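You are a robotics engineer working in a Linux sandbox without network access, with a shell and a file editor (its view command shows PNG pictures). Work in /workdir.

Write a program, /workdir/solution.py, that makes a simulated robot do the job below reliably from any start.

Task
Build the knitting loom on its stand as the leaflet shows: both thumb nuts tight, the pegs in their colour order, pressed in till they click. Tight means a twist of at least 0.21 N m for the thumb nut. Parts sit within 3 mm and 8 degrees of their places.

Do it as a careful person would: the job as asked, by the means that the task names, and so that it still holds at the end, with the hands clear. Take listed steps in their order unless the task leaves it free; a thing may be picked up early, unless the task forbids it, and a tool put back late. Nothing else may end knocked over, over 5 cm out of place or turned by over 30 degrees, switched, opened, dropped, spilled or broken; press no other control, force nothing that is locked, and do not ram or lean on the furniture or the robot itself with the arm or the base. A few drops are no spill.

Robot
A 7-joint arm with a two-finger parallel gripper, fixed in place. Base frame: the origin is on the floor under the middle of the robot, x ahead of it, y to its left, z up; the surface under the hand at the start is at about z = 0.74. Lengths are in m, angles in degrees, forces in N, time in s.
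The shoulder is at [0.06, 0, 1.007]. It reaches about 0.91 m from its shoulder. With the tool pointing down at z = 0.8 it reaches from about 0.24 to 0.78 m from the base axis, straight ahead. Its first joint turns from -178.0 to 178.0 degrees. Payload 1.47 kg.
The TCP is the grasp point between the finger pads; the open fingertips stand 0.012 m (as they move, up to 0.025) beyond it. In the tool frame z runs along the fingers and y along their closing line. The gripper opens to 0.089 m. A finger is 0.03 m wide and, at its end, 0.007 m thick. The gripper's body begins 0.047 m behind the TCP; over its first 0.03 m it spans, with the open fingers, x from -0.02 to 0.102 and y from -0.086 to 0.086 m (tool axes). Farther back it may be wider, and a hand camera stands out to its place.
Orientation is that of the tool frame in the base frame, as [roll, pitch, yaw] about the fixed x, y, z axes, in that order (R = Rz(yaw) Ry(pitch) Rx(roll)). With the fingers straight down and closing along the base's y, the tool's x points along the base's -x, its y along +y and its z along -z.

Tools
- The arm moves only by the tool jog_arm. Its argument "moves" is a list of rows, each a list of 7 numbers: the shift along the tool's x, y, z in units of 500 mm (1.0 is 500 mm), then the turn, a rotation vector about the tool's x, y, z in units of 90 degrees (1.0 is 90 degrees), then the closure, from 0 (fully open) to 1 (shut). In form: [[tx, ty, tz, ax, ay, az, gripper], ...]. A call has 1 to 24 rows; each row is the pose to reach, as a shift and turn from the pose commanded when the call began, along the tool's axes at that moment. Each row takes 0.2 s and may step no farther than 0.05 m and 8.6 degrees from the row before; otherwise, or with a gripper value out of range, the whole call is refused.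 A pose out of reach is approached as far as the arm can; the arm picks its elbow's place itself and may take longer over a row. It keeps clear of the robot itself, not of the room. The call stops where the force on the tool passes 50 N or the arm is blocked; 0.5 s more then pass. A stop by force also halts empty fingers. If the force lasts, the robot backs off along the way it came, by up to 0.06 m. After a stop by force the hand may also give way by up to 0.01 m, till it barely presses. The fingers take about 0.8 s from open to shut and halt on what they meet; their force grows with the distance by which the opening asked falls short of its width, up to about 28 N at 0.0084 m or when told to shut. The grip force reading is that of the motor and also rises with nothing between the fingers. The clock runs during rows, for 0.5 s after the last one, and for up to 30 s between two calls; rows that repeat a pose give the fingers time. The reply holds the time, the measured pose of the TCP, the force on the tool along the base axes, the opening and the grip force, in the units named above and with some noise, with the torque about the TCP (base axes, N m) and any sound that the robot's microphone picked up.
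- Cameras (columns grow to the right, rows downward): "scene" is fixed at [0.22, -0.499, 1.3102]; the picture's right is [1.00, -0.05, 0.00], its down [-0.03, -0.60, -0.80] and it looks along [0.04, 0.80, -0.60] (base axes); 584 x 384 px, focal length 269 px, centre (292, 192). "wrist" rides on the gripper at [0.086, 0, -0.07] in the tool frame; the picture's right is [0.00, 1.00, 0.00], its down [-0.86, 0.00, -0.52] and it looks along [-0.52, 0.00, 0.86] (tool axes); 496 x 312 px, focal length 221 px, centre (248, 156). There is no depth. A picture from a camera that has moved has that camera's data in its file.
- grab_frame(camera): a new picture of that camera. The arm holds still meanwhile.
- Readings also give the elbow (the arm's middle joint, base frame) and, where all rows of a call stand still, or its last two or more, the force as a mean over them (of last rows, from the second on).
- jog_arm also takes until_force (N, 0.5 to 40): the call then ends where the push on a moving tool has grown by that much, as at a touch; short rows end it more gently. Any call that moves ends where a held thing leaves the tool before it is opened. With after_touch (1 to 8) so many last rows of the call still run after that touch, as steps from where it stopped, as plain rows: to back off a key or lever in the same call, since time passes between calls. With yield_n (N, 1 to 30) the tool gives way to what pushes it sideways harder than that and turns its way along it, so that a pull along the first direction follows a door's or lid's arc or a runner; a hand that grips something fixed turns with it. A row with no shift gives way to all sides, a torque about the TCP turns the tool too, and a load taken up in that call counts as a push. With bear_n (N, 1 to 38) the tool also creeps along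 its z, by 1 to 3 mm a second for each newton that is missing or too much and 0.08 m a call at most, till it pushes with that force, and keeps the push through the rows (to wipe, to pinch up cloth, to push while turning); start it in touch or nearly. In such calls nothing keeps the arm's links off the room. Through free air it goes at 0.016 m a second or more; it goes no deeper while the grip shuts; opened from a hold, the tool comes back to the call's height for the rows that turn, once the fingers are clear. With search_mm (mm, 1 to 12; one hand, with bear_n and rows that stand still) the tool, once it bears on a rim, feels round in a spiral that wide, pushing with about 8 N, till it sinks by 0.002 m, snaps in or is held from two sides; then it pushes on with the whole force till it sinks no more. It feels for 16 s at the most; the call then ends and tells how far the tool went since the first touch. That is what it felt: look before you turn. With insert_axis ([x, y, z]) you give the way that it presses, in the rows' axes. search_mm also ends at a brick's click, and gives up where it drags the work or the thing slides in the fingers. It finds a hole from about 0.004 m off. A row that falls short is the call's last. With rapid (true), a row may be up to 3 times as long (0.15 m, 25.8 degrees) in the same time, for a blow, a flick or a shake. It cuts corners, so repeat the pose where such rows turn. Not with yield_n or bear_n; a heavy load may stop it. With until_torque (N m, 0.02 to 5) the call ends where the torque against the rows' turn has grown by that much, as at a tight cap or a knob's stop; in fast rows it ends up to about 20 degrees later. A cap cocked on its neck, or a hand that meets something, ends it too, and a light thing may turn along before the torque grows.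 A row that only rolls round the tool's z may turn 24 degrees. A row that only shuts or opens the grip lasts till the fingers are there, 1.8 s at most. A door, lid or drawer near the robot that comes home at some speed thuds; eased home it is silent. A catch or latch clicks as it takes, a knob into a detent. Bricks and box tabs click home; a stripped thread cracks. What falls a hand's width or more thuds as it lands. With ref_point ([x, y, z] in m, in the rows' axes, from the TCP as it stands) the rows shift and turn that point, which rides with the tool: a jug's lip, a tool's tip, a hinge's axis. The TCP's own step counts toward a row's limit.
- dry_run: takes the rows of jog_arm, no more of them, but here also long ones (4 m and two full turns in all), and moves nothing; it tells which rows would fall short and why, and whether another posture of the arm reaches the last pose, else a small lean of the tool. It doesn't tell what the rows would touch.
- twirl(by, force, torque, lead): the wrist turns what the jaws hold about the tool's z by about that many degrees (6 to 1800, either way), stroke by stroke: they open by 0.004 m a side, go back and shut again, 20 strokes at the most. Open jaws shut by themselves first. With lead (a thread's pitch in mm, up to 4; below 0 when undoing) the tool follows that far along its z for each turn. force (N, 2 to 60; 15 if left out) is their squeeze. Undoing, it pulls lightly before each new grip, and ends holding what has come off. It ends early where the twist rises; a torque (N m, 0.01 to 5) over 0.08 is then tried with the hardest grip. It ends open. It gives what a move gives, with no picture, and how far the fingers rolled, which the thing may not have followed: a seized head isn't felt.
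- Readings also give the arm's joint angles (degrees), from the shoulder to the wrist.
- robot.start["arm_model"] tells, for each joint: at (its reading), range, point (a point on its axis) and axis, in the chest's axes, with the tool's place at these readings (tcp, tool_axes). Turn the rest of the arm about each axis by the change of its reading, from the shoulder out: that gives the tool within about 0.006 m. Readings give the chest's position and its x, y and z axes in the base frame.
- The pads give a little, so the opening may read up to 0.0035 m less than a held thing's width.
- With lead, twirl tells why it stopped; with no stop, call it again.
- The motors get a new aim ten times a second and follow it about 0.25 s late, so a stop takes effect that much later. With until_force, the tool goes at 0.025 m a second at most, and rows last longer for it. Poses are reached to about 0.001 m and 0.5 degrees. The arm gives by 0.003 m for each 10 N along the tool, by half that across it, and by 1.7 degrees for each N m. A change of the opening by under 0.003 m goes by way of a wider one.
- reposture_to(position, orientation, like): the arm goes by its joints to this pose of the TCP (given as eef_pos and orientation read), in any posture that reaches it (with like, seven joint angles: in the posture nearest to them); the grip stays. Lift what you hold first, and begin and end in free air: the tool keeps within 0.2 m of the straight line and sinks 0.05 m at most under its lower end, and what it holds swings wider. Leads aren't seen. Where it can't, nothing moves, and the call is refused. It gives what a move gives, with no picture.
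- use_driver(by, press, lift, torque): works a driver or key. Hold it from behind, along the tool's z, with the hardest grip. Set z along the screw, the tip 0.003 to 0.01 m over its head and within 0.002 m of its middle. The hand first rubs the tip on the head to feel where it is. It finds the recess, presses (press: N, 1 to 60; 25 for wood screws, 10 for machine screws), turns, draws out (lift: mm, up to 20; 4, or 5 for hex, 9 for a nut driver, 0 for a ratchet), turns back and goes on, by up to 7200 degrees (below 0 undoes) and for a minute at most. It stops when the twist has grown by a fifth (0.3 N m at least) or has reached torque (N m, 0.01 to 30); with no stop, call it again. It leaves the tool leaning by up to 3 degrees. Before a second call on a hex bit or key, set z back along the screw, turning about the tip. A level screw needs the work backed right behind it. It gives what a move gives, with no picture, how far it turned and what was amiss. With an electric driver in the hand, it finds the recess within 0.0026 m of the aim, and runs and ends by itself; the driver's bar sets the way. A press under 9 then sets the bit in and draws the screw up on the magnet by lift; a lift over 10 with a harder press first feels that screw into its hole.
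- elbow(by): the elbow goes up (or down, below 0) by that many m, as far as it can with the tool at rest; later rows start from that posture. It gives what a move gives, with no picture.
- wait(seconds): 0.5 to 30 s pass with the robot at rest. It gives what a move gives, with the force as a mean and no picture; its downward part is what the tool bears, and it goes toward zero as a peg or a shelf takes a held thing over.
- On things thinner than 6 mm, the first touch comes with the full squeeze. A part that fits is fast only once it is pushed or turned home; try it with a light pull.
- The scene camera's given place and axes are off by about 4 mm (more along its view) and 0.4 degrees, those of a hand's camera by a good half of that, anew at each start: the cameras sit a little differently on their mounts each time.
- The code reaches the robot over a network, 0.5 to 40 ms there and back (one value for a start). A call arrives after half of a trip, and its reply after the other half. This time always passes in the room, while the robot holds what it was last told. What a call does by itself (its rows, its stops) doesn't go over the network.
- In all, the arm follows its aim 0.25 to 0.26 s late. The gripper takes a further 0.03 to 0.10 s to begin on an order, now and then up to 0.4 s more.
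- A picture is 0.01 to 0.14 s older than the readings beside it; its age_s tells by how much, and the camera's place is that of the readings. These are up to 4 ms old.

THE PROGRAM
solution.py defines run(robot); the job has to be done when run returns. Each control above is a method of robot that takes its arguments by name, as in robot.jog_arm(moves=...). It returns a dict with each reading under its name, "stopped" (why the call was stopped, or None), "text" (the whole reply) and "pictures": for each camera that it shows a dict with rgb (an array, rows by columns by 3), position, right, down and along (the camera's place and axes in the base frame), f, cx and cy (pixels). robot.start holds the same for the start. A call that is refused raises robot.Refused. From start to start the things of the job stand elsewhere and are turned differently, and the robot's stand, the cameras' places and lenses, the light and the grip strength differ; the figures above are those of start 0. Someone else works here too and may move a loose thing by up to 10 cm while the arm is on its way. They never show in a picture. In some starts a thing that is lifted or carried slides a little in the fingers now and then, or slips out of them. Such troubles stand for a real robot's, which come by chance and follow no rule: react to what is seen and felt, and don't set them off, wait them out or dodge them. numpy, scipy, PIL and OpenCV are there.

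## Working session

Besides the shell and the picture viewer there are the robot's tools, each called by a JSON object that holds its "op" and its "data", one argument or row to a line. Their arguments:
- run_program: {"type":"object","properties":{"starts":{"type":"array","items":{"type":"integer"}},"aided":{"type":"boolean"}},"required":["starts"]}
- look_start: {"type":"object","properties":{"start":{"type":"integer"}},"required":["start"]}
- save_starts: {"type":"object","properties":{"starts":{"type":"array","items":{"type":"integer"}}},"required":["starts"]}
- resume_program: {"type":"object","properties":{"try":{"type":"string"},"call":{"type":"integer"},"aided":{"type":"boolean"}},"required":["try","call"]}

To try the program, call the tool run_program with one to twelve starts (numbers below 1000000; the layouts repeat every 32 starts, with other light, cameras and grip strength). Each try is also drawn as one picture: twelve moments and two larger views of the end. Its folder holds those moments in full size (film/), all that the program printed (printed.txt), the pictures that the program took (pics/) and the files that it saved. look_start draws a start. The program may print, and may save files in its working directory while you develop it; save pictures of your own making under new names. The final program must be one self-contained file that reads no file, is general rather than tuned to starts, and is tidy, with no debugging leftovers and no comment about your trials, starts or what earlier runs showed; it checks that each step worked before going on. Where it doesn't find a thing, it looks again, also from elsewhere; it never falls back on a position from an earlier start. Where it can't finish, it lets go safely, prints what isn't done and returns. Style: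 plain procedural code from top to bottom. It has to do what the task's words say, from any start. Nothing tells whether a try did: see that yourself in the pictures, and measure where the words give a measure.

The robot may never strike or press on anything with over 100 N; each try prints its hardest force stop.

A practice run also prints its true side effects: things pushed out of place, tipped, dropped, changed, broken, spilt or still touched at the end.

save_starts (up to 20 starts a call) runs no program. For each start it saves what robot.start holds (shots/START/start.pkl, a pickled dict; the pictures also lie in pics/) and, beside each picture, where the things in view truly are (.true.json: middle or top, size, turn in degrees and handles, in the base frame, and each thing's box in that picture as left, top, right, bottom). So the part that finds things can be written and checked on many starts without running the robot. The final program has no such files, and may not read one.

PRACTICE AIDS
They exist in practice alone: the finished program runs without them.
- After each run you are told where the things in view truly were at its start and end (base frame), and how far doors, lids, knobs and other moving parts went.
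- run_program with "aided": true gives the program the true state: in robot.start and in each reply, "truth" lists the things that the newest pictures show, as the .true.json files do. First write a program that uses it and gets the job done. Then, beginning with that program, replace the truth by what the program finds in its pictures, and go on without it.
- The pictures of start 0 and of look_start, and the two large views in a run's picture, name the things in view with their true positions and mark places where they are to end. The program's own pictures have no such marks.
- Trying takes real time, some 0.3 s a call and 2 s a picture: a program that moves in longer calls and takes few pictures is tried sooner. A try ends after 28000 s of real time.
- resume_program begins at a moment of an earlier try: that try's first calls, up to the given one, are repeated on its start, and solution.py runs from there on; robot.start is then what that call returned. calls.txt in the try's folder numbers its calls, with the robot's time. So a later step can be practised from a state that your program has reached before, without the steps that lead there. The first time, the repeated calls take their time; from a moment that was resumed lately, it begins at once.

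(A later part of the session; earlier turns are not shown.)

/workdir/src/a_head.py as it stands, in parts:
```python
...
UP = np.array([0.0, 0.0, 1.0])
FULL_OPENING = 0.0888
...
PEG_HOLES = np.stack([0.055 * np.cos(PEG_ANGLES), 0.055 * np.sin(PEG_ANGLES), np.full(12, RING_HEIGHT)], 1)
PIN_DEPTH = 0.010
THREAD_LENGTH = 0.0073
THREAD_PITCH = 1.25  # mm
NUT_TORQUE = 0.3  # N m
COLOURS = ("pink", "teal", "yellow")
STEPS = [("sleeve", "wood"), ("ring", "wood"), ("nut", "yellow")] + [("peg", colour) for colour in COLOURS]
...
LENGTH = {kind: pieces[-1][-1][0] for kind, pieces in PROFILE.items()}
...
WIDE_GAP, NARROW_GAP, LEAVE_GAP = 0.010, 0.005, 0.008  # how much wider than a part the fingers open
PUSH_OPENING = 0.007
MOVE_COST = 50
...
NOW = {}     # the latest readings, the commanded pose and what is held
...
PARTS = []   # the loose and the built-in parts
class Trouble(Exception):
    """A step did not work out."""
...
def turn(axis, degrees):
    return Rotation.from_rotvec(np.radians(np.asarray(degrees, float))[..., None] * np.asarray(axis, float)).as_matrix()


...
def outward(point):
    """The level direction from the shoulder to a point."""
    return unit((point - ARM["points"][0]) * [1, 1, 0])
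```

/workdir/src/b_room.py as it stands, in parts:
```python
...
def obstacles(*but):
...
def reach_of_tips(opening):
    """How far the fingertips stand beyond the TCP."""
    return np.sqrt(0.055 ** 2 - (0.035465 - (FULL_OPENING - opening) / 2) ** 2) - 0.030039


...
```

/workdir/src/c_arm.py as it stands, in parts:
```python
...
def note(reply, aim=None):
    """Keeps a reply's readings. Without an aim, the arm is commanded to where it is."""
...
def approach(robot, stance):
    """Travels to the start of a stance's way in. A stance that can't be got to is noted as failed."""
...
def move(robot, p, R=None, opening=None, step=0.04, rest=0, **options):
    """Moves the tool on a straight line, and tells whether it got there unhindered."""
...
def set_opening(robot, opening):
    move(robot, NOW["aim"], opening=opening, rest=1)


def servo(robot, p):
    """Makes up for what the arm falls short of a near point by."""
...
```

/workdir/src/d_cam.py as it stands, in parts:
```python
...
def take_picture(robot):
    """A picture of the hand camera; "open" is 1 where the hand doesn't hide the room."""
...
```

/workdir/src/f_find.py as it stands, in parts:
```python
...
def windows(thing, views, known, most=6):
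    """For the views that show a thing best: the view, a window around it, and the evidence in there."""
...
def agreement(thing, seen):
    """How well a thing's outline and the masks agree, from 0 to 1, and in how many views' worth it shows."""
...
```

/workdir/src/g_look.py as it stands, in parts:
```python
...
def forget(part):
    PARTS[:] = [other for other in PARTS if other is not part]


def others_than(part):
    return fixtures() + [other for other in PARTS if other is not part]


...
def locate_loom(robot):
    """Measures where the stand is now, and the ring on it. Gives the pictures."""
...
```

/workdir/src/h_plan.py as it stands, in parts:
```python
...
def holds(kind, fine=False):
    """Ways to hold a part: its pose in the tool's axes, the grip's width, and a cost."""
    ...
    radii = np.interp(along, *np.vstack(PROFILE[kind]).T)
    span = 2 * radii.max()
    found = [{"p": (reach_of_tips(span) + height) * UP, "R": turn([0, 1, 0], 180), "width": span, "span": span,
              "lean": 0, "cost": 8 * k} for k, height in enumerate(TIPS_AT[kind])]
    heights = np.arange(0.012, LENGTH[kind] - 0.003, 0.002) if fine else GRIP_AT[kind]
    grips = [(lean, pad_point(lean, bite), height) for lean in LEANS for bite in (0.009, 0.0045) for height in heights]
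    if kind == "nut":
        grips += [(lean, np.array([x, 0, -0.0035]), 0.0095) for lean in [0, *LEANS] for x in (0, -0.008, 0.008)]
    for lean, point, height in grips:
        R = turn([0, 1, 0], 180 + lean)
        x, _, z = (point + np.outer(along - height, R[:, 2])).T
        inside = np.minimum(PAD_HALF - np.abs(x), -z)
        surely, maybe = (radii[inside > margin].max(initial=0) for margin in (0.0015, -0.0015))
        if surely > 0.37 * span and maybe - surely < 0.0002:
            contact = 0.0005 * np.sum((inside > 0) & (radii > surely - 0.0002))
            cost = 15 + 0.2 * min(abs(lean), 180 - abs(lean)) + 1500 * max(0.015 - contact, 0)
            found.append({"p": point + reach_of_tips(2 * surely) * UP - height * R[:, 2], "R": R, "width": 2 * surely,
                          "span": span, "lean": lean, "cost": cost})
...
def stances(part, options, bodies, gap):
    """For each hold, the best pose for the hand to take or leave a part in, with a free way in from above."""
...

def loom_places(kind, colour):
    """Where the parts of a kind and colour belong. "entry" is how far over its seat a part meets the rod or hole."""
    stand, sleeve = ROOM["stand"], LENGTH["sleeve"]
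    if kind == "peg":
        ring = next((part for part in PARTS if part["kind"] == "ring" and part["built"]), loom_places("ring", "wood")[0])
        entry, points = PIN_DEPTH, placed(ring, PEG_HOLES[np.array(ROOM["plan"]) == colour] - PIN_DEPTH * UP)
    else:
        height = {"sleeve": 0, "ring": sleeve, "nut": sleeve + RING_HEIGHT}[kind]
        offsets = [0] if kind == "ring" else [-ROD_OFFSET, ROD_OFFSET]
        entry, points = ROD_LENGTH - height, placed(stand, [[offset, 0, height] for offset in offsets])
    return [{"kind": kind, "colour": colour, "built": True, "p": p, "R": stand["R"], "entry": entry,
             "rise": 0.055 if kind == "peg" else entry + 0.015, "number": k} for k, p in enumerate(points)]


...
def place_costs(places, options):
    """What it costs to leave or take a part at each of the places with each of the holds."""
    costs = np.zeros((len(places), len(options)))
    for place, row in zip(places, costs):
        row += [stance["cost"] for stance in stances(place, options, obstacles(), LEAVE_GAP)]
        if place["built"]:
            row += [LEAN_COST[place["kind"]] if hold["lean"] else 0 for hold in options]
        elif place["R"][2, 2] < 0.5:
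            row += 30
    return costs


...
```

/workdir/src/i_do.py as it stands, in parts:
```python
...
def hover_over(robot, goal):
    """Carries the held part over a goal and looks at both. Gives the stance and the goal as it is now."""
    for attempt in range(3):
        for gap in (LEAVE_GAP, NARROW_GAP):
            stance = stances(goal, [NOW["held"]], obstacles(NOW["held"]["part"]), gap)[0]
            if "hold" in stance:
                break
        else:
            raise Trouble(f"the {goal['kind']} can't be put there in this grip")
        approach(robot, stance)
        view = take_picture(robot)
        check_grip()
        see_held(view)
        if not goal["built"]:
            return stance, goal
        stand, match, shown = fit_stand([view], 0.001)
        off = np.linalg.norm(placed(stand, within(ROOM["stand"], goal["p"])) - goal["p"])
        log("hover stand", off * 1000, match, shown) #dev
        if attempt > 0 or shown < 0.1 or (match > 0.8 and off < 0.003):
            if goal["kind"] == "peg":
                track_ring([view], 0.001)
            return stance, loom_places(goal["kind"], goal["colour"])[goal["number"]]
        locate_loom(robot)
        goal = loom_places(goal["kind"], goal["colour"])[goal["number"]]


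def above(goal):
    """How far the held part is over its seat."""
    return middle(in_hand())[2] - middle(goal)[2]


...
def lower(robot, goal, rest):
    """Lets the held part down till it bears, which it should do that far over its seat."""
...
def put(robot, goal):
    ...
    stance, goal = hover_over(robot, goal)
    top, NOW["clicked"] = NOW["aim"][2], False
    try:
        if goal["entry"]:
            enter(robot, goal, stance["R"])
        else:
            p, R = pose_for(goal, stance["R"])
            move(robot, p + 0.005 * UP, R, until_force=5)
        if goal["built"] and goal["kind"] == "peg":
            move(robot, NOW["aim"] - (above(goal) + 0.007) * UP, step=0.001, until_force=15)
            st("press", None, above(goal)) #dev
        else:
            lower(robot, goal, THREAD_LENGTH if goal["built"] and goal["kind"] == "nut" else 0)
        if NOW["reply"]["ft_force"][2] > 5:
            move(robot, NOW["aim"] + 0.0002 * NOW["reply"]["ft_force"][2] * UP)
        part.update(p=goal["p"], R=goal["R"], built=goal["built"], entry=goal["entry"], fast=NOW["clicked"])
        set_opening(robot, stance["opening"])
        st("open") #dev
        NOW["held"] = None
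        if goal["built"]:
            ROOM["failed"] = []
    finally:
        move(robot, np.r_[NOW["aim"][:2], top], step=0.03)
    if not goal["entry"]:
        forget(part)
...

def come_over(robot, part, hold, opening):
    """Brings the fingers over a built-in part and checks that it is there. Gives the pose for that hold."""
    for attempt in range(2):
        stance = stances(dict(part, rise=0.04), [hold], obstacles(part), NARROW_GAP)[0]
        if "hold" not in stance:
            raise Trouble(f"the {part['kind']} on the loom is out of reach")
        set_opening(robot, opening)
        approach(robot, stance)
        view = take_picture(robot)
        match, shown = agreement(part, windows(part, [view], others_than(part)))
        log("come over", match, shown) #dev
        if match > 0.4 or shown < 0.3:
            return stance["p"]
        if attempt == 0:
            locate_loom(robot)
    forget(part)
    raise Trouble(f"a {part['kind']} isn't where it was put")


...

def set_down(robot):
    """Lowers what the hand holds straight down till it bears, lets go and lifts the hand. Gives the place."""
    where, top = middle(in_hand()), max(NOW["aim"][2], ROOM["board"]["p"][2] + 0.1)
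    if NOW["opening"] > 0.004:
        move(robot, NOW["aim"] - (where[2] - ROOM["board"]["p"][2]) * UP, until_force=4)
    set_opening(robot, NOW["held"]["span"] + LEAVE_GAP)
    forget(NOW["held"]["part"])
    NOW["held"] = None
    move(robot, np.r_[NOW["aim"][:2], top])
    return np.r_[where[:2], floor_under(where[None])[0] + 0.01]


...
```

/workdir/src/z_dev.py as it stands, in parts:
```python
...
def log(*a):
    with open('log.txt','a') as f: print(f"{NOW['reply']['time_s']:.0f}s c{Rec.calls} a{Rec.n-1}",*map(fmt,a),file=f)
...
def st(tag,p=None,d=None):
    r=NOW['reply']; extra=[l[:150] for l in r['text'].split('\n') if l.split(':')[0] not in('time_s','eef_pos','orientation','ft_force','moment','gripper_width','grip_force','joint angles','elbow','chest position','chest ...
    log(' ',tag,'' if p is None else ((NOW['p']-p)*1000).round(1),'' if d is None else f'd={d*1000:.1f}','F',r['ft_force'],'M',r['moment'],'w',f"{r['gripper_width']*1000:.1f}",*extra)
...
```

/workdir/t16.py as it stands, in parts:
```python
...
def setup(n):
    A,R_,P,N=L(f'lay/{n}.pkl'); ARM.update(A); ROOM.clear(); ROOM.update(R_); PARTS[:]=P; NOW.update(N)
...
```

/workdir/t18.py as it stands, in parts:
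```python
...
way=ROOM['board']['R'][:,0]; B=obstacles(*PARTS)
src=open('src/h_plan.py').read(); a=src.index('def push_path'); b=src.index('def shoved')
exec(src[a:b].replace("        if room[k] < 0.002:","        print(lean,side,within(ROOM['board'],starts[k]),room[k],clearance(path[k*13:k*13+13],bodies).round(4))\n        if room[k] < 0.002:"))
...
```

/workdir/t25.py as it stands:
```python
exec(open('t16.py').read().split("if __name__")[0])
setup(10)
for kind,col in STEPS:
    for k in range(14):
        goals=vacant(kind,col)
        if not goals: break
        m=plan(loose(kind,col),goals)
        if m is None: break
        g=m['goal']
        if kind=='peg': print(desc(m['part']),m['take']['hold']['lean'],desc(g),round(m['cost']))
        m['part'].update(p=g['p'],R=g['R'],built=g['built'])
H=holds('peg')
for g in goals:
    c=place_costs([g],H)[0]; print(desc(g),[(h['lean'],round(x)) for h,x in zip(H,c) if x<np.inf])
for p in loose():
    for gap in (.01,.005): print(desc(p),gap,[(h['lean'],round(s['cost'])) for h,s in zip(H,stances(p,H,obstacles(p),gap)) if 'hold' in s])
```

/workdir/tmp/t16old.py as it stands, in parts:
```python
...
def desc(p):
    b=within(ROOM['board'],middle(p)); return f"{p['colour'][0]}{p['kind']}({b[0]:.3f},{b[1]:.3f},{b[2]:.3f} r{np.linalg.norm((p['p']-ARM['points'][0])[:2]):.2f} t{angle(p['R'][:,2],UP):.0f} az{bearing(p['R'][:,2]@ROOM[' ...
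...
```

```bash
cd /workdir && export OMP_NUM_THREADS=1; python3 - <<'EOF'
def sub(f,a,b,n=1):
    s=open(f).read(); assert s.count(a)==n,(f,a,s.count(a)); open(f,'w').write(s.replace(a,b))
sub('src/h_plan.py','''        row += [stance["cost"] for stance in stances(place, options, obstacles(), LEAVE_GAP)]
''','''        row += [stance["cost"] for stance in leaving(place, options, obstacles())]
''')
sub('src/h_plan.py','''def loom_places(''','''def leaving(place, options, bodies):
    """The stances for leaving a part at a place. Where room on the loom is short, the fingers open less."""
    found = stances(place, options, bodies, LEAVE_GAP)
    for gap in SHORT_GAPS if place["built"] else ():
        wanting = [k for k, stance in enumerate(found) if "hold" not in stance]
        for k, stance in zip(wanting, wanting and stances(place, [options[k] for k in wanting], bodies, gap)):
            found[k] = dict(stance, cost=stance["cost"] + 10000 * (LEAVE_GAP - gap))
    return found


def loom_places(''')
sub('src/a_head.py','''PUSH_OPENING =''','''SHORT_GAPS = (0.004,)
PUSH_OPENING =''')
sub('src/i_do.py','''        for gap in (LEAVE_GAP, NARROW_GAP):
            stance = stances(goal, [NOW["held"]], obstacles(NOW["held"]["part"]), gap)[0]
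            if "hold" in stance:
                break
        else:
            raise''','''        stance = leaving(goal, [NOW["held"]], obstacles(NOW["held"]["part"]))[0]
        if "hold" not in stance:
            raise''')
EOF
python3 t25.py | cut -c1-400; cat >> t25.py <<'EOF'
print('all in place')
for g in loom_places('peg','pink')+loom_places('peg','teal')+loom_places('peg','yellow'):
    PARTS[:]=[p for p in PARTS if p['kind']!='peg']+[o for c in COLOURS for o in loom_places('peg',c) if np.linalg.norm(o['p']-g['p'])>.01]
    c=place_costs([g],H)[0]; print(desc(g),[(h['lean'],round(x)) for h,x in zip(H,c) if x<np.inf])
EOF
python3 t25.py | sed -n '/all in place/,$p' | cut -c1-250
```

```text
ppeg(-0.093,-0.157,0.024 r0.50 t0 az164) 0 ppeg(0.016,-0.003,0.109 r0.65 t0 az-61) 62
ppeg(0.329,-0.065,0.024 r0.67 t0 az170) 0 ppeg(-0.052,0.036,0.109 r0.69 t0 az-61) 63
ppeg(0.319,-0.009,0.024 r0.72 t0 az94) -15 ppeg(-0.013,0.103,0.109 r0.75 t0 az-61) 104
ppeg(0.193,-0.153,0.011 r0.51 t70 az82) -45 ppeg(0.054,0.064,0.109 r0.72 t0 az-61) 113
tpeg(0.110,-0.163,0.024 r0.50 t0 az14) 0 tpeg(-0.037,0.011,0.109 r0.66 t0 az-61) 63
tpeg(0.277,-0.130,0.016 r0.58 t89 az7) -60 tpeg(0.040,0.011,0.109 r0.66 t0 az-61) 152
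tpeg(0.148,0.038,0.024 r0.71 t54 az-178) 60 tpeg(-0.038,0.089,0.109 r0.74 t0 az-61) 167
tpeg(0.198,-0.105,0.016 r0.59 t85 az169) 90 tpeg(-0.220,-0.090,0.016 r0.60 t90 az-159) 354
tpeg(-0.220,-0.090,0.016 r0.60 t90 az-159) -45 tpeg(0.040,0.089,0.109 r0.74 t0 az-61) 162
ypeg(0.341,0.111,0.024 r0.84 t0 az-125) -30 ypeg(-0.013,-0.003,0.109 r0.65 t0 az-61) 126
ypeg(-0.043,-0.053,0.016 r0.62 t86 az-87) 30 ypeg(0.054,0.036,0.109 r0.69 t0 az-61) 139
ypeg(0.320,0.164,0.024 r0.88 t0 az-99) -45 ypeg(0.182,-0.019,0.035 r0.66 t0 az0) 273
ypeg(0.182,-0.019,0.035 r0.66 t0 az0) -15 ypeg(-0.052,0.064,0.109 r0.72 t0 az-61) 171
ypeg(0.015,0.103,0.109 r0.75 t0 az-61) []
ypeg(0.268,0.179,0.006 r0.89 t86 az-75) 0.01 [(30, 27)]
ypeg(0.268,0.179,0.006 r0.89 t86 az-75) 0.005 [(30, 27)]
all in place
ppeg(0.054,0.064,0.109 r0.72 t0 az-61) [(-15, 81)]
ppeg(-0.013,0.103,0.109 r0.75 t0 az-61) []
ppeg(-0.052,0.036,0.109 r0.69 t0 az-61) [(0, 14), (0, 14), (15, 89), (15, 89), (15, 45), (-15, 88), (-15, 85), (-15, 44), (30, 47), (30, 46), (-30, 49), (-30, 47), (45, 48), (45, 47), (-45, 51), (-45, 50), (60, 49), (60, 47), (-60, 54), (-60, 53), (7
ppeg(0.016,-0.003,0.109 r0.65 t0 az-61) [(0, 19), (0, 19), (15, 95), (15, 91), (15, 51), (-15, 80), (-15, 80), (-15, 35), (30, 53), (30, 49), (30, 51), (-30, 41), (-30, 38), (-30, 40), (45, 53), (45, 52), (-45, 49), (-45, 35), (60, 49), (60, 48), (-6
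tpeg(0.040,0.089,0.109 r0.74 t0 az-61) [(15, 97), (-15, 86)]
tpeg(-0.038,0.089,0.109 r0.74 t0 az-61) [(15, 98), (-15, 86)]
tpeg(-0.037,0.011,0.109 r0.66 t0 az-61) [(0, 16), (0, 16), (15, 92), (15, 92), (15, 48), (-15, 84), (-15, 84), (-15, 40), (30, 50), (30, 47), (30, 49), (-30, 47), (-30, 44), (-30, 45), (45, 51), (45, 50), (-45, 53), (-45, 52), (60, 52), (60, 51), (-6
tpeg(0.040,0.011,0.109 r0.66 t0 az-61) [(0, 16), (0, 16), (15, 92), (15, 92), (15, 47), (-15, 85), (-15, 85), (-15, 41), (30, 49), (30, 46), (30, 48), (-30, 48), (-30, 44), (-30, 46), (45, 50), (45, 49), (-45, 54), (-45, 53), (60, 52), (60, 50), (-60
ypeg(0.015,0.103,0.109 r0.75 t0 az-61) []
ypeg(-0.052,0.064,0.109 r0.72 t0 az-61) [(-15, 81)]
ypeg(-0.013,-0.003,0.109 r0.65 t0 az-61) [(0, 20), (0, 20), (15, 96), (15, 90), (15, 51), (-15, 80), (-15, 80), (-15, 35), (30, 54), (30, 50), (30, 52), (-30, 41), (-30, 37), (-30, 39), (45, 53), (45, 52), (-45, 47), (-45, 35), (60, 50), (60, 49), (-
ypeg(0.054,0.036,0.109 r0.69 t0 az-61) [(0, 14), (0, 14), (15, 88), (15, 88), (15, 44), (-15, 89), (-15, 85), (-15, 44), (30, 46), (30, 45), (-30, 49), (-30, 48), (45, 47), (45, 46), (-45, 52), (-45, 51), (60, 49), (60, 47), (-60, 55), (-60, 53), (70
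```

```bash
cd /workdir && export OMP_NUM_THREADS=1; python3 - <<'EOF'
def sub(f,a,b,n=1):
    s=open(f).read(); assert s.count(a)==n,(f,a,s.count(a)); open(f,'w').write(s.replace(a,b))
sub('src/h_plan.py','''    for lean, point, height in grips:
''','''    if kind == "peg":
        grips += [(lean, -depth * UP, PEG_HEAD) for lean in (10, -10, 20, -20) for depth in (0.005, 0.02)]
    for lean, point, height in grips:
''')
sub('src/a_head.py','''PIN_DEPTH = 0.010
''','''PIN_DEPTH = 0.010
PEG_HEAD = 0.041  # the height of a peg's widest part
''')
sub('src/h_plan.py','''    for gap in SHORT_GAPS if place["built"] else ():
        wanting = [k for k, stance in enumerate(found) if "hold" not in stance]
        for k, stance in zip(wanting, wanting and stances(place, [options[k] for k in wanting], bodies, gap)):
            found[k] = dict(stance, cost=stance["cost"] + 10000 * (LEAVE_GAP - gap))
''','''    wanting = [k for k, stance in enumerate(found) if "hold" not in stance]
    if wanting and place["built"]:
        for k, stance in zip(wanting, stances(place, [options[k] for k in wanting], bodies, NARROW_GAP)):
            found[k] = dict(stance, cost=stance["cost"] + 30)
''')
sub('src/a_head.py','''SHORT_GAPS = (0.004,)
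''','')
s=open('src/i_do.py').read()
s=s.replace('''def come_over(robot, part, hold, opening):
    """Brings the fingers over a built-in part and checks that it is there. Gives the pose for that hold."""
    for attempt in range(2):
        stance = stances(dict(part, rise=0.04), [hold], obstacles(part), NARROW_GAP)[0]
''','''def come_over(robot, part, options, opening):
    """Brings the fingers over a built-in part and checks that it is there. Gives the tool's place for a hold."""
    for attempt in range(3):
        found = stances(dict(part, rise=0.04 if attempt < 2 else 0.015), options, obstacles(part), NARROW_GAP)
        stance = min(found, key=lambda stance: stance["cost"] + stance.get("hold", {}).get("cost", 0))
''')
open('src/i_do.py','w').write(s)
EOF
python3 t25.py | cut -c1-200 | sed -n '1,/all in place/p;/r0.7[2-9]/p' | tail -24
python3 - <<'EOF'
exec(open('t16.py').read().split("if __name__")[0])
setup(10)
PARTS[:]=[g for s in STEPS for g in loom_places(*s)]
for g in PARTS:
    if g['kind']=='nut':
        for rise in (.04,.025,.015,.008):
            for up in (.0073,0):
                s=stances(dict(g,p=g['p']+up*UP,rise=rise),holds('nut')[:1],obstacles(g),.005)[0]; print(desc(g),rise,up,s['cost'],s.get('q'))
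EOF
```

```text
ppeg(0.193,-0.153,0.011 r0.51 t70 az82) -45 ppeg(-0.013,0.103,0.109 r0.75 t0 az-61) 110
tpeg(0.110,-0.163,0.024 r0.50 t0 az14) 0 tpeg(-0.037,0.011,0.109 r0.66 t0 az-61) 63
tpeg(0.277,-0.130,0.016 r0.58 t89 az7) -60 tpeg(0.040,0.011,0.109 r0.66 t0 az-61) 152
tpeg(0.148,0.038,0.024 r0.71 t54 az-178) 60 tpeg(-0.038,0.089,0.109 r0.74 t0 az-61) 167
tpeg(0.148,0.038,0.024 r0.71 t54 az-178) 60 tpeg(-0.038,0.089,0.109 r0.74 t0 az-61) 167
tpeg(0.198,-0.105,0.016 r0.59 t85 az169) 90 tpeg(-0.220,-0.090,0.016 r0.60 t90 az-159) 354
tpeg(-0.220,-0.090,0.016 r0.60 t90 az-159) -45 tpeg(0.040,0.089,0.109 r0.74 t0 az-61) 162
tpeg(-0.220,-0.090,0.016 r0.60 t90 az-159) -45 tpeg(0.040,0.089,0.109 r0.74 t0 az-61) 162
ypeg(0.341,0.111,0.024 r0.84 t0 az-125) -30 ypeg(-0.013,-0.003,0.109 r0.65 t0 az-61) 126
ypeg(-0.043,-0.053,0.016 r0.62 t86 az-87) 30 ypeg(0.054,0.036,0.109 r0.69 t0 az-61) 139
ypeg(0.320,0.164,0.024 r0.88 t0 az-99) -45 ypeg(0.182,-0.019,0.035 r0.66 t0 az0) 221
ypeg(0.182,-0.019,0.035 r0.66 t0 az0) -10 ypeg(-0.052,0.064,0.109 r0.72 t0 az-61) 119
ypeg(0.182,-0.019,0.035 r0.66 t0 az0) -10 ypeg(-0.052,0.064,0.109 r0.72 t0 az-61) 119
ypeg(0.015,0.103,0.109 r0.75 t0 az-61) []
ypeg(0.015,0.103,0.109 r0.75 t0 az-61) []
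ypeg(0.268,0.179,0.006 r0.89 t86 az-75) 0.01 [(30, 27)]
ypeg(0.268,0.179,0.006 r0.89 t86 az-75) 0.005 [(30, 27)]
all in place
ppeg(0.054,0.064,0.109 r0.72 t0 az-61) [(10, 44), (10, 52), (-10, 30), (-10, 38), (20, 52), (-20, 37)]
ppeg(-0.013,0.103,0.109 r0.75 t0 az-61) []
tpeg(0.040,0.089,0.109 r0.74 t0 az-61) [(10, 68), (-10, 57), (20, 49), (-20, 42)]
tpeg(-0.038,0.089,0.109 r0.74 t0 az-61) [(10, 67), (-10, 55), (20, 50), (-20, 42)]
ypeg(0.015,0.103,0.109 r0.75 t0 az-61) []
ypeg(-0.052,0.064,0.109 r0.72 t0 az-61) [(10, 45), (10, 53), (-10, 30), (-10, 37), (20, 53), (-20, 37)]
ynut(-0.104,0.050,0.103 r0.71 t0 az-61) 0.04 0.0073 20.52621440219729 [53.2605 64.576   0.0005 26.2415  0.0042 89.0852 -6.9574]
ynut(-0.104,0.050,0.103 r0.71 t0 az-61) 0.04 0 33.10754055179721 [53.2605 63.2123  0.0009 29.9174  0.0038 86.8413 -6.9574]
ynut(-0.104,0.050,0.103 r0.71 t0 az-61) 0.025 0.0073 14.0348532251822 [53.2605 62.0881  0.0013 33.2213  0.0033 84.6864 -6.9574]
ynut(-0.104,0.050,0.103 r0.71 t0 az-61) 0.025 0 27.66562996122064 [53.2605 61.3421  0.0015 35.7688  0.0031 82.8899 -6.9574]
ynut(-0.104,0.050,0.103 r0.71 t0 az-61) 0.015 0.0073 10.922099097370753 [53.2605 61.1441  0.0016 36.5683  0.003  82.2898 -6.9573]
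ynut(-0.104,0.050,0.103 r0.71 t0 az-61) 0.015 0 25.126406610458712 [53.2605 60.7357  0.0017 38.4991  0.0028 80.7682 -6.9573]
ynut(-0.104,0.050,0.103 r0.71 t0 az-61) 0.008 0.0073 9.197108985739767 [53.2605 60.7507  0.0018 38.4231  0.0028 80.8295 -6.9573]
ynut(-0.104,0.050,0.103 r0.71 t0 az-61) 0.008 0 23.67059318034207 [53.2605 60.5014  0.0019 40.0645  0.0027 79.4375 -6.9573]
ynut(0.106,0.050,0.103 r0.71 t0 az-61) 0.04 0.0073 inf None
ynut(0.106,0.050,0.103 r0.71 t0 az-61) 0.04 0 36.56702787638085 [36.2206 65.3124  0.0005 26.1052  0.0043 88.4822  6.0027]
ynut(0.106,0.050,0.103 r0.71 t0 az-61) 0.025 0.0073 17.278562373587935 [36.2206 64.0601  0.0011 29.6411  0.0036 86.2739  6.0028]
ynut(0.106,0.050,0.103 r0.71 t0 az-61) 0.025 0 30.343055204966944 [36.2206 62.9828  0.0013 32.7975  0.0033 84.2144  6.0028]
ynut(0.106,0.050,0.103 r0.71 t0 az-61) 0.015 0.0073 13.45555802638458 [36.2206 62.7005  0.0015 33.7518  0.0031 83.547   6.0028]
ynut(0.106,0.050,0.103 r0.71 t0 az-61) 0.015 0 27.30738267529589 [36.2206 62.0855  0.0016 36.0616  0.003  81.8549  6.0028]
ynut(0.106,0.050,0.103 r0.71 t0 az-61) 0.008 0.0073 11.39636182120747 [36.2206 62.1111  0.0017 35.9659  0.0029 81.9256  6.0028]
ynut(0.106,0.050,0.103 r0.71 t0 az-61) 0.008 0 25.62823428537958 [36.2206 61.7198  0.0018 37.8671  0.0028 80.4163  6.0028]
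```

```bash
cd /workdir && export OMP_NUM_THREADS=1; python3 - <<'EOF'
def sub(f,a,b,n=1):
    s=open(f).read(); assert s.count(a)==n,(f,a,s.count(a)); open(f,'w').write(s.replace(a,b))
s=open('src/h_plan.py').read()
a=s.index('def leaving('); b=s.index('def loom_places(')
s=s[:a]+'''def leaving(place, options, bodies):
    """The stances for leaving a part at a place.

    Where the loom is cramped, the fingers open less, and let go of a peg when it is half way in."""
    found = stances(place, options, bodies, LEAVE_GAP)
    wanting = [k for k, stance in enumerate(found) if "hold" not in stance]
    if wanting and place["built"]:
        short = PIN_DEPTH / 2 * (place["kind"] == "peg")
        place = dict(place, p=place["p"] + short * UP, rise=place["rise"] - short)
        for k, stance in zip(wanting, stances(place, [options[k] for k in wanting], bodies, NARROW_GAP)):
            found[k] = dict(stance, cost=stance["cost"] + 60, cramped=True)
    return found


'''+s[b:]
open('src/h_plan.py','w').write(s)
s=open('src/i_do.py').read()
a=s.index('def come_over('); b=s.index('def set_down(')
s=s[:a]+'''def come_over(robot, part, options, opening):
    """Brings the fingers over a built-in part and checks that it is there. Gives the tool's place for a hold."""
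    for attempt in range(2):
        stance = min(stances(dict(part, rise=0.02), options, obstacles(part), NARROW_GAP),
                     key=lambda stance: stance["cost"] + abs(stance.get("hold", {}).get("lean", 0)))
        if "hold" not in stance:
            raise Trouble(f"the {part['kind']} on the loom is out of reach")
        set_opening(robot, opening)
        approach(robot, stance)
        match, shown = agreement(part, windows(part, [take_picture(robot)], others_than(part)))
        log("come over", stance["hold"]["lean"], match, shown) #dev
        if match > 0.4 or shown < 0.3:
            return stance["p"]
        if attempt == 0:
            locate_loom(robot)
    forget(part)
    raise Trouble(f"a {part['kind']} isn't where it was put")


def press_home(robot, peg):
    """Presses on the head of a peg that stands in its hole, with a fingertip, till it clicks."""
    tip, lift = np.array([0, 0.0035, reach_of_tips(0)]), 0.009
    leaned = [(lean, turn([0, 1, 0], 180 + lean)) for lean in (0, 12, -12, 22, -22)]
    options = [{"p": tip - (LENGTH["peg"] + lift) * R[:, 2], "R": R, "width": 0, "span": 0, "lean": lean} for lean, R in leaned]
    p, NOW["clicked"] = come_over(robot, peg, options, 0.0), False
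    if move(robot, p, until_force=6):
        servo(robot, p)
    for _ in range(4):
        force, left = NOW["reply"]["ft_force"][2], NOW["p"][2] - p[2] + lift
        if not NOW["clicked"] and force < 28:
            move(robot, NOW["aim"] - (max(left, 0) + 0.005) * UP, step=0.001, until_force=32 - force)
            st("thumb", p - lift * UP) #dev
    move(robot, NOW["aim"] + 0.04 * UP)
    peg.update(fast=NOW["clicked"], built=NOW["clicked"])
    if not peg["fast"]:
        raise Trouble("the peg doesn't click in")


def tighten(robot, nut):
    """Runs a nut down its thread until the twist is there."""
    seat, hold = loom_places("nut", "yellow")[0]["p"][2], holds("nut")[0]
    nut["p"] = np.r_[nut["p"][:2], seat + max(THREAD_LENGTH - nut["turned"] / 360000 * THREAD_PITCH, 0)]
    p = come_over(robot, nut, [hold], hold["span"] + LEAVE_GAP)
    if move(robot, p, until_force=6):
        servo(robot, p)
        for _ in range(4):
            reply = note(robot.twirl(by=900, lead=THREAD_PITCH, torque=NUT_TORQUE, force=30))
            st("twirl", p) #dev
            NOW["grip"] = 1 - NOW["opening"] / FULL_OPENING
            nut["turned"] += abs(float(reply["fingers rolled"]))
            if "rose to the torque" in reply["text"] and nut["turned"] > 1400:
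                nut.update(fast=True, p=np.r_[nut["p"][:2], seat])
                break
    move(robot, NOW["aim"] + 0.025 * UP - 0.001 * outward(nut["p"]))
    if not nut["fast"]:
        raise Trouble("the nut doesn't come tight")


'''+s[b:]
open('src/i_do.py','w').write(s)
sub('src/i_do.py','''        if goal["built"] and goal["kind"] == "peg":
            move(robot, NOW["aim"] - (above(goal) + 0.007) * UP, step=0.001, until_force=15)
            st("press", None, above(goal)) #dev
        else:
            lower(robot, goal, THREAD_LENGTH if goal["built"] and goal["kind"] == "nut" else 0)
''','''        if not goal["built"] or goal["kind"] != "peg":
            lower(robot, goal, THREAD_LENGTH if goal["built"] and goal["kind"] == "nut" else 0)
        elif not stance.get("cramped"):
            move(robot, NOW["aim"] - (above(goal) + 0.007) * UP, step=0.001, until_force=15)
            st("press", None, above(goal)) #dev
''')
sub('src/i_do.py','fast=NOW["clicked"])\n        set_opening','fast=NOW["clicked"], turned=0)\n        set_opening')
EOF
grep -n "fast" src/*.py | cut -c1-170; python3 t25.py | cut -c1-200 | sed -n '1,/all in place/p;/all in place/,${/r0.7[2-9]/p}' | tail -16; grep -h "twirl" runs/023_start66/log.txt | cut -c1-400 | tail -2; grep -n twirl runs/023_start66/calls.txt | head -3
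```

```text
src/i_do.py:194:        part.update(p=goal["p"], R=goal["R"], built=goal["built"], entry=goal["entry"], fast=NOW["clicked"], turned=0)
src/i_do.py:263:    peg.update(fast=NOW["clicked"], built=NOW["clicked"])
src/i_do.py:264:    if not peg["fast"]:
src/i_do.py:281:                nut.update(fast=True, p=np.r_[nut["p"][:2], seat])
src/i_do.py:284:    if not nut["fast"]:
src/j_run.py:33:def fasten(robot):
src/j_run.py:34:    """Tightens a nut, or presses home a peg, that is on the loom but not yet fast. Tells whether there was one."""
src/j_run.py:36:        if part["built"] and part["kind"] in ("nut", "peg") and not part["fast"]:
src/j_run.py:89:            if fasten(robot):
src/j_run.py:118:        left = len(vacant(kind, colour)) + sum(kind in ("nut", "peg") and not part["fast"] for part in built)
tpeg(0.148,0.038,0.024 r0.71 t54 az-178) 60 tpeg(-0.038,0.089,0.109 r0.74 t0 az-61) 167
tpeg(0.198,-0.105,0.016 r0.59 t85 az169) 90 tpeg(-0.220,-0.090,0.016 r0.60 t90 az-159) 354
tpeg(-0.220,-0.090,0.016 r0.60 t90 az-159) -45 tpeg(0.040,0.089,0.109 r0.74 t0 az-61) 162
ypeg(0.341,0.111,0.024 r0.84 t0 az-125) -30 ypeg(-0.013,-0.003,0.109 r0.65 t0 az-61) 126
ypeg(-0.043,-0.053,0.016 r0.62 t86 az-87) 30 ypeg(0.054,0.036,0.109 r0.69 t0 az-61) 139
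ypeg(0.320,0.164,0.024 r0.88 t0 az-99) -45 ypeg(0.182,-0.019,0.035 r0.66 t0 az0) 221
ypeg(0.182,-0.019,0.035 r0.66 t0 az0) -10 ypeg(-0.052,0.064,0.109 r0.72 t0 az-61) 119
ypeg(0.268,0.179,0.006 r0.89 t86 az-75) 30 ypeg(0.182,-0.075,0.035 r0.60 t0 az0) 321
ypeg(0.182,-0.075,0.035 r0.60 t0 az0) -20 ypeg(0.015,0.103,0.109 r0.75 t0 az-61) 192
all in place
ppeg(0.054,0.064,0.109 r0.72 t0 az-61) [(-15, 99), (10, 44), (10, 52), (-10, 30), (-10, 38), (20, 52), (20, 116), (-20, 37), (-20, 106)]
ppeg(-0.013,0.103,0.109 r0.75 t0 az-61) [(20, 117), (-20, 101)]
tpeg(0.040,0.089,0.109 r0.74 t0 az-61) [(15, 114), (-15, 104), (10, 68), (-10, 57), (20, 49), (20, 126), (-20, 42), (-20, 122)]
tpeg(-0.038,0.089,0.109 r0.74 t0 az-61) [(15, 115), (-15, 103), (10, 67), (-10, 55), (20, 50), (20, 124), (-20, 42), (-20, 119)]
ypeg(0.015,0.103,0.109 r0.75 t0 az-61) [(20, 116), (-20, 101)]
ypeg(-0.052,0.064,0.109 r0.72 t0 az-61) [(-15, 99), (10, 45), (10, 53), (-10, 30), (-10, 37), (20, 53), (20, 117), (-20, 37), (-20, 106)]
658s c309 a49   twirl [ 1.1 -1.1 -5. ]  F [0.1, -0.2, 1.1] M [0.0, -0.01, -0.04] w 0.04 fingers rolled: 880.0 strokes: 6
704s c310 a49   twirl [-0.4 -2.  -8.1]  F [0.2, 0.8, 0.2] M [-0.02, -0.02, -0.05] w 0.04 fingers rolled: 403.0 strokes: 5 stopped: the twist at the wrist rose to the torque asked for
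181:181 312.0 s twirl
182:182 373.2 s twirl
183:183 410.4 s twirl
```

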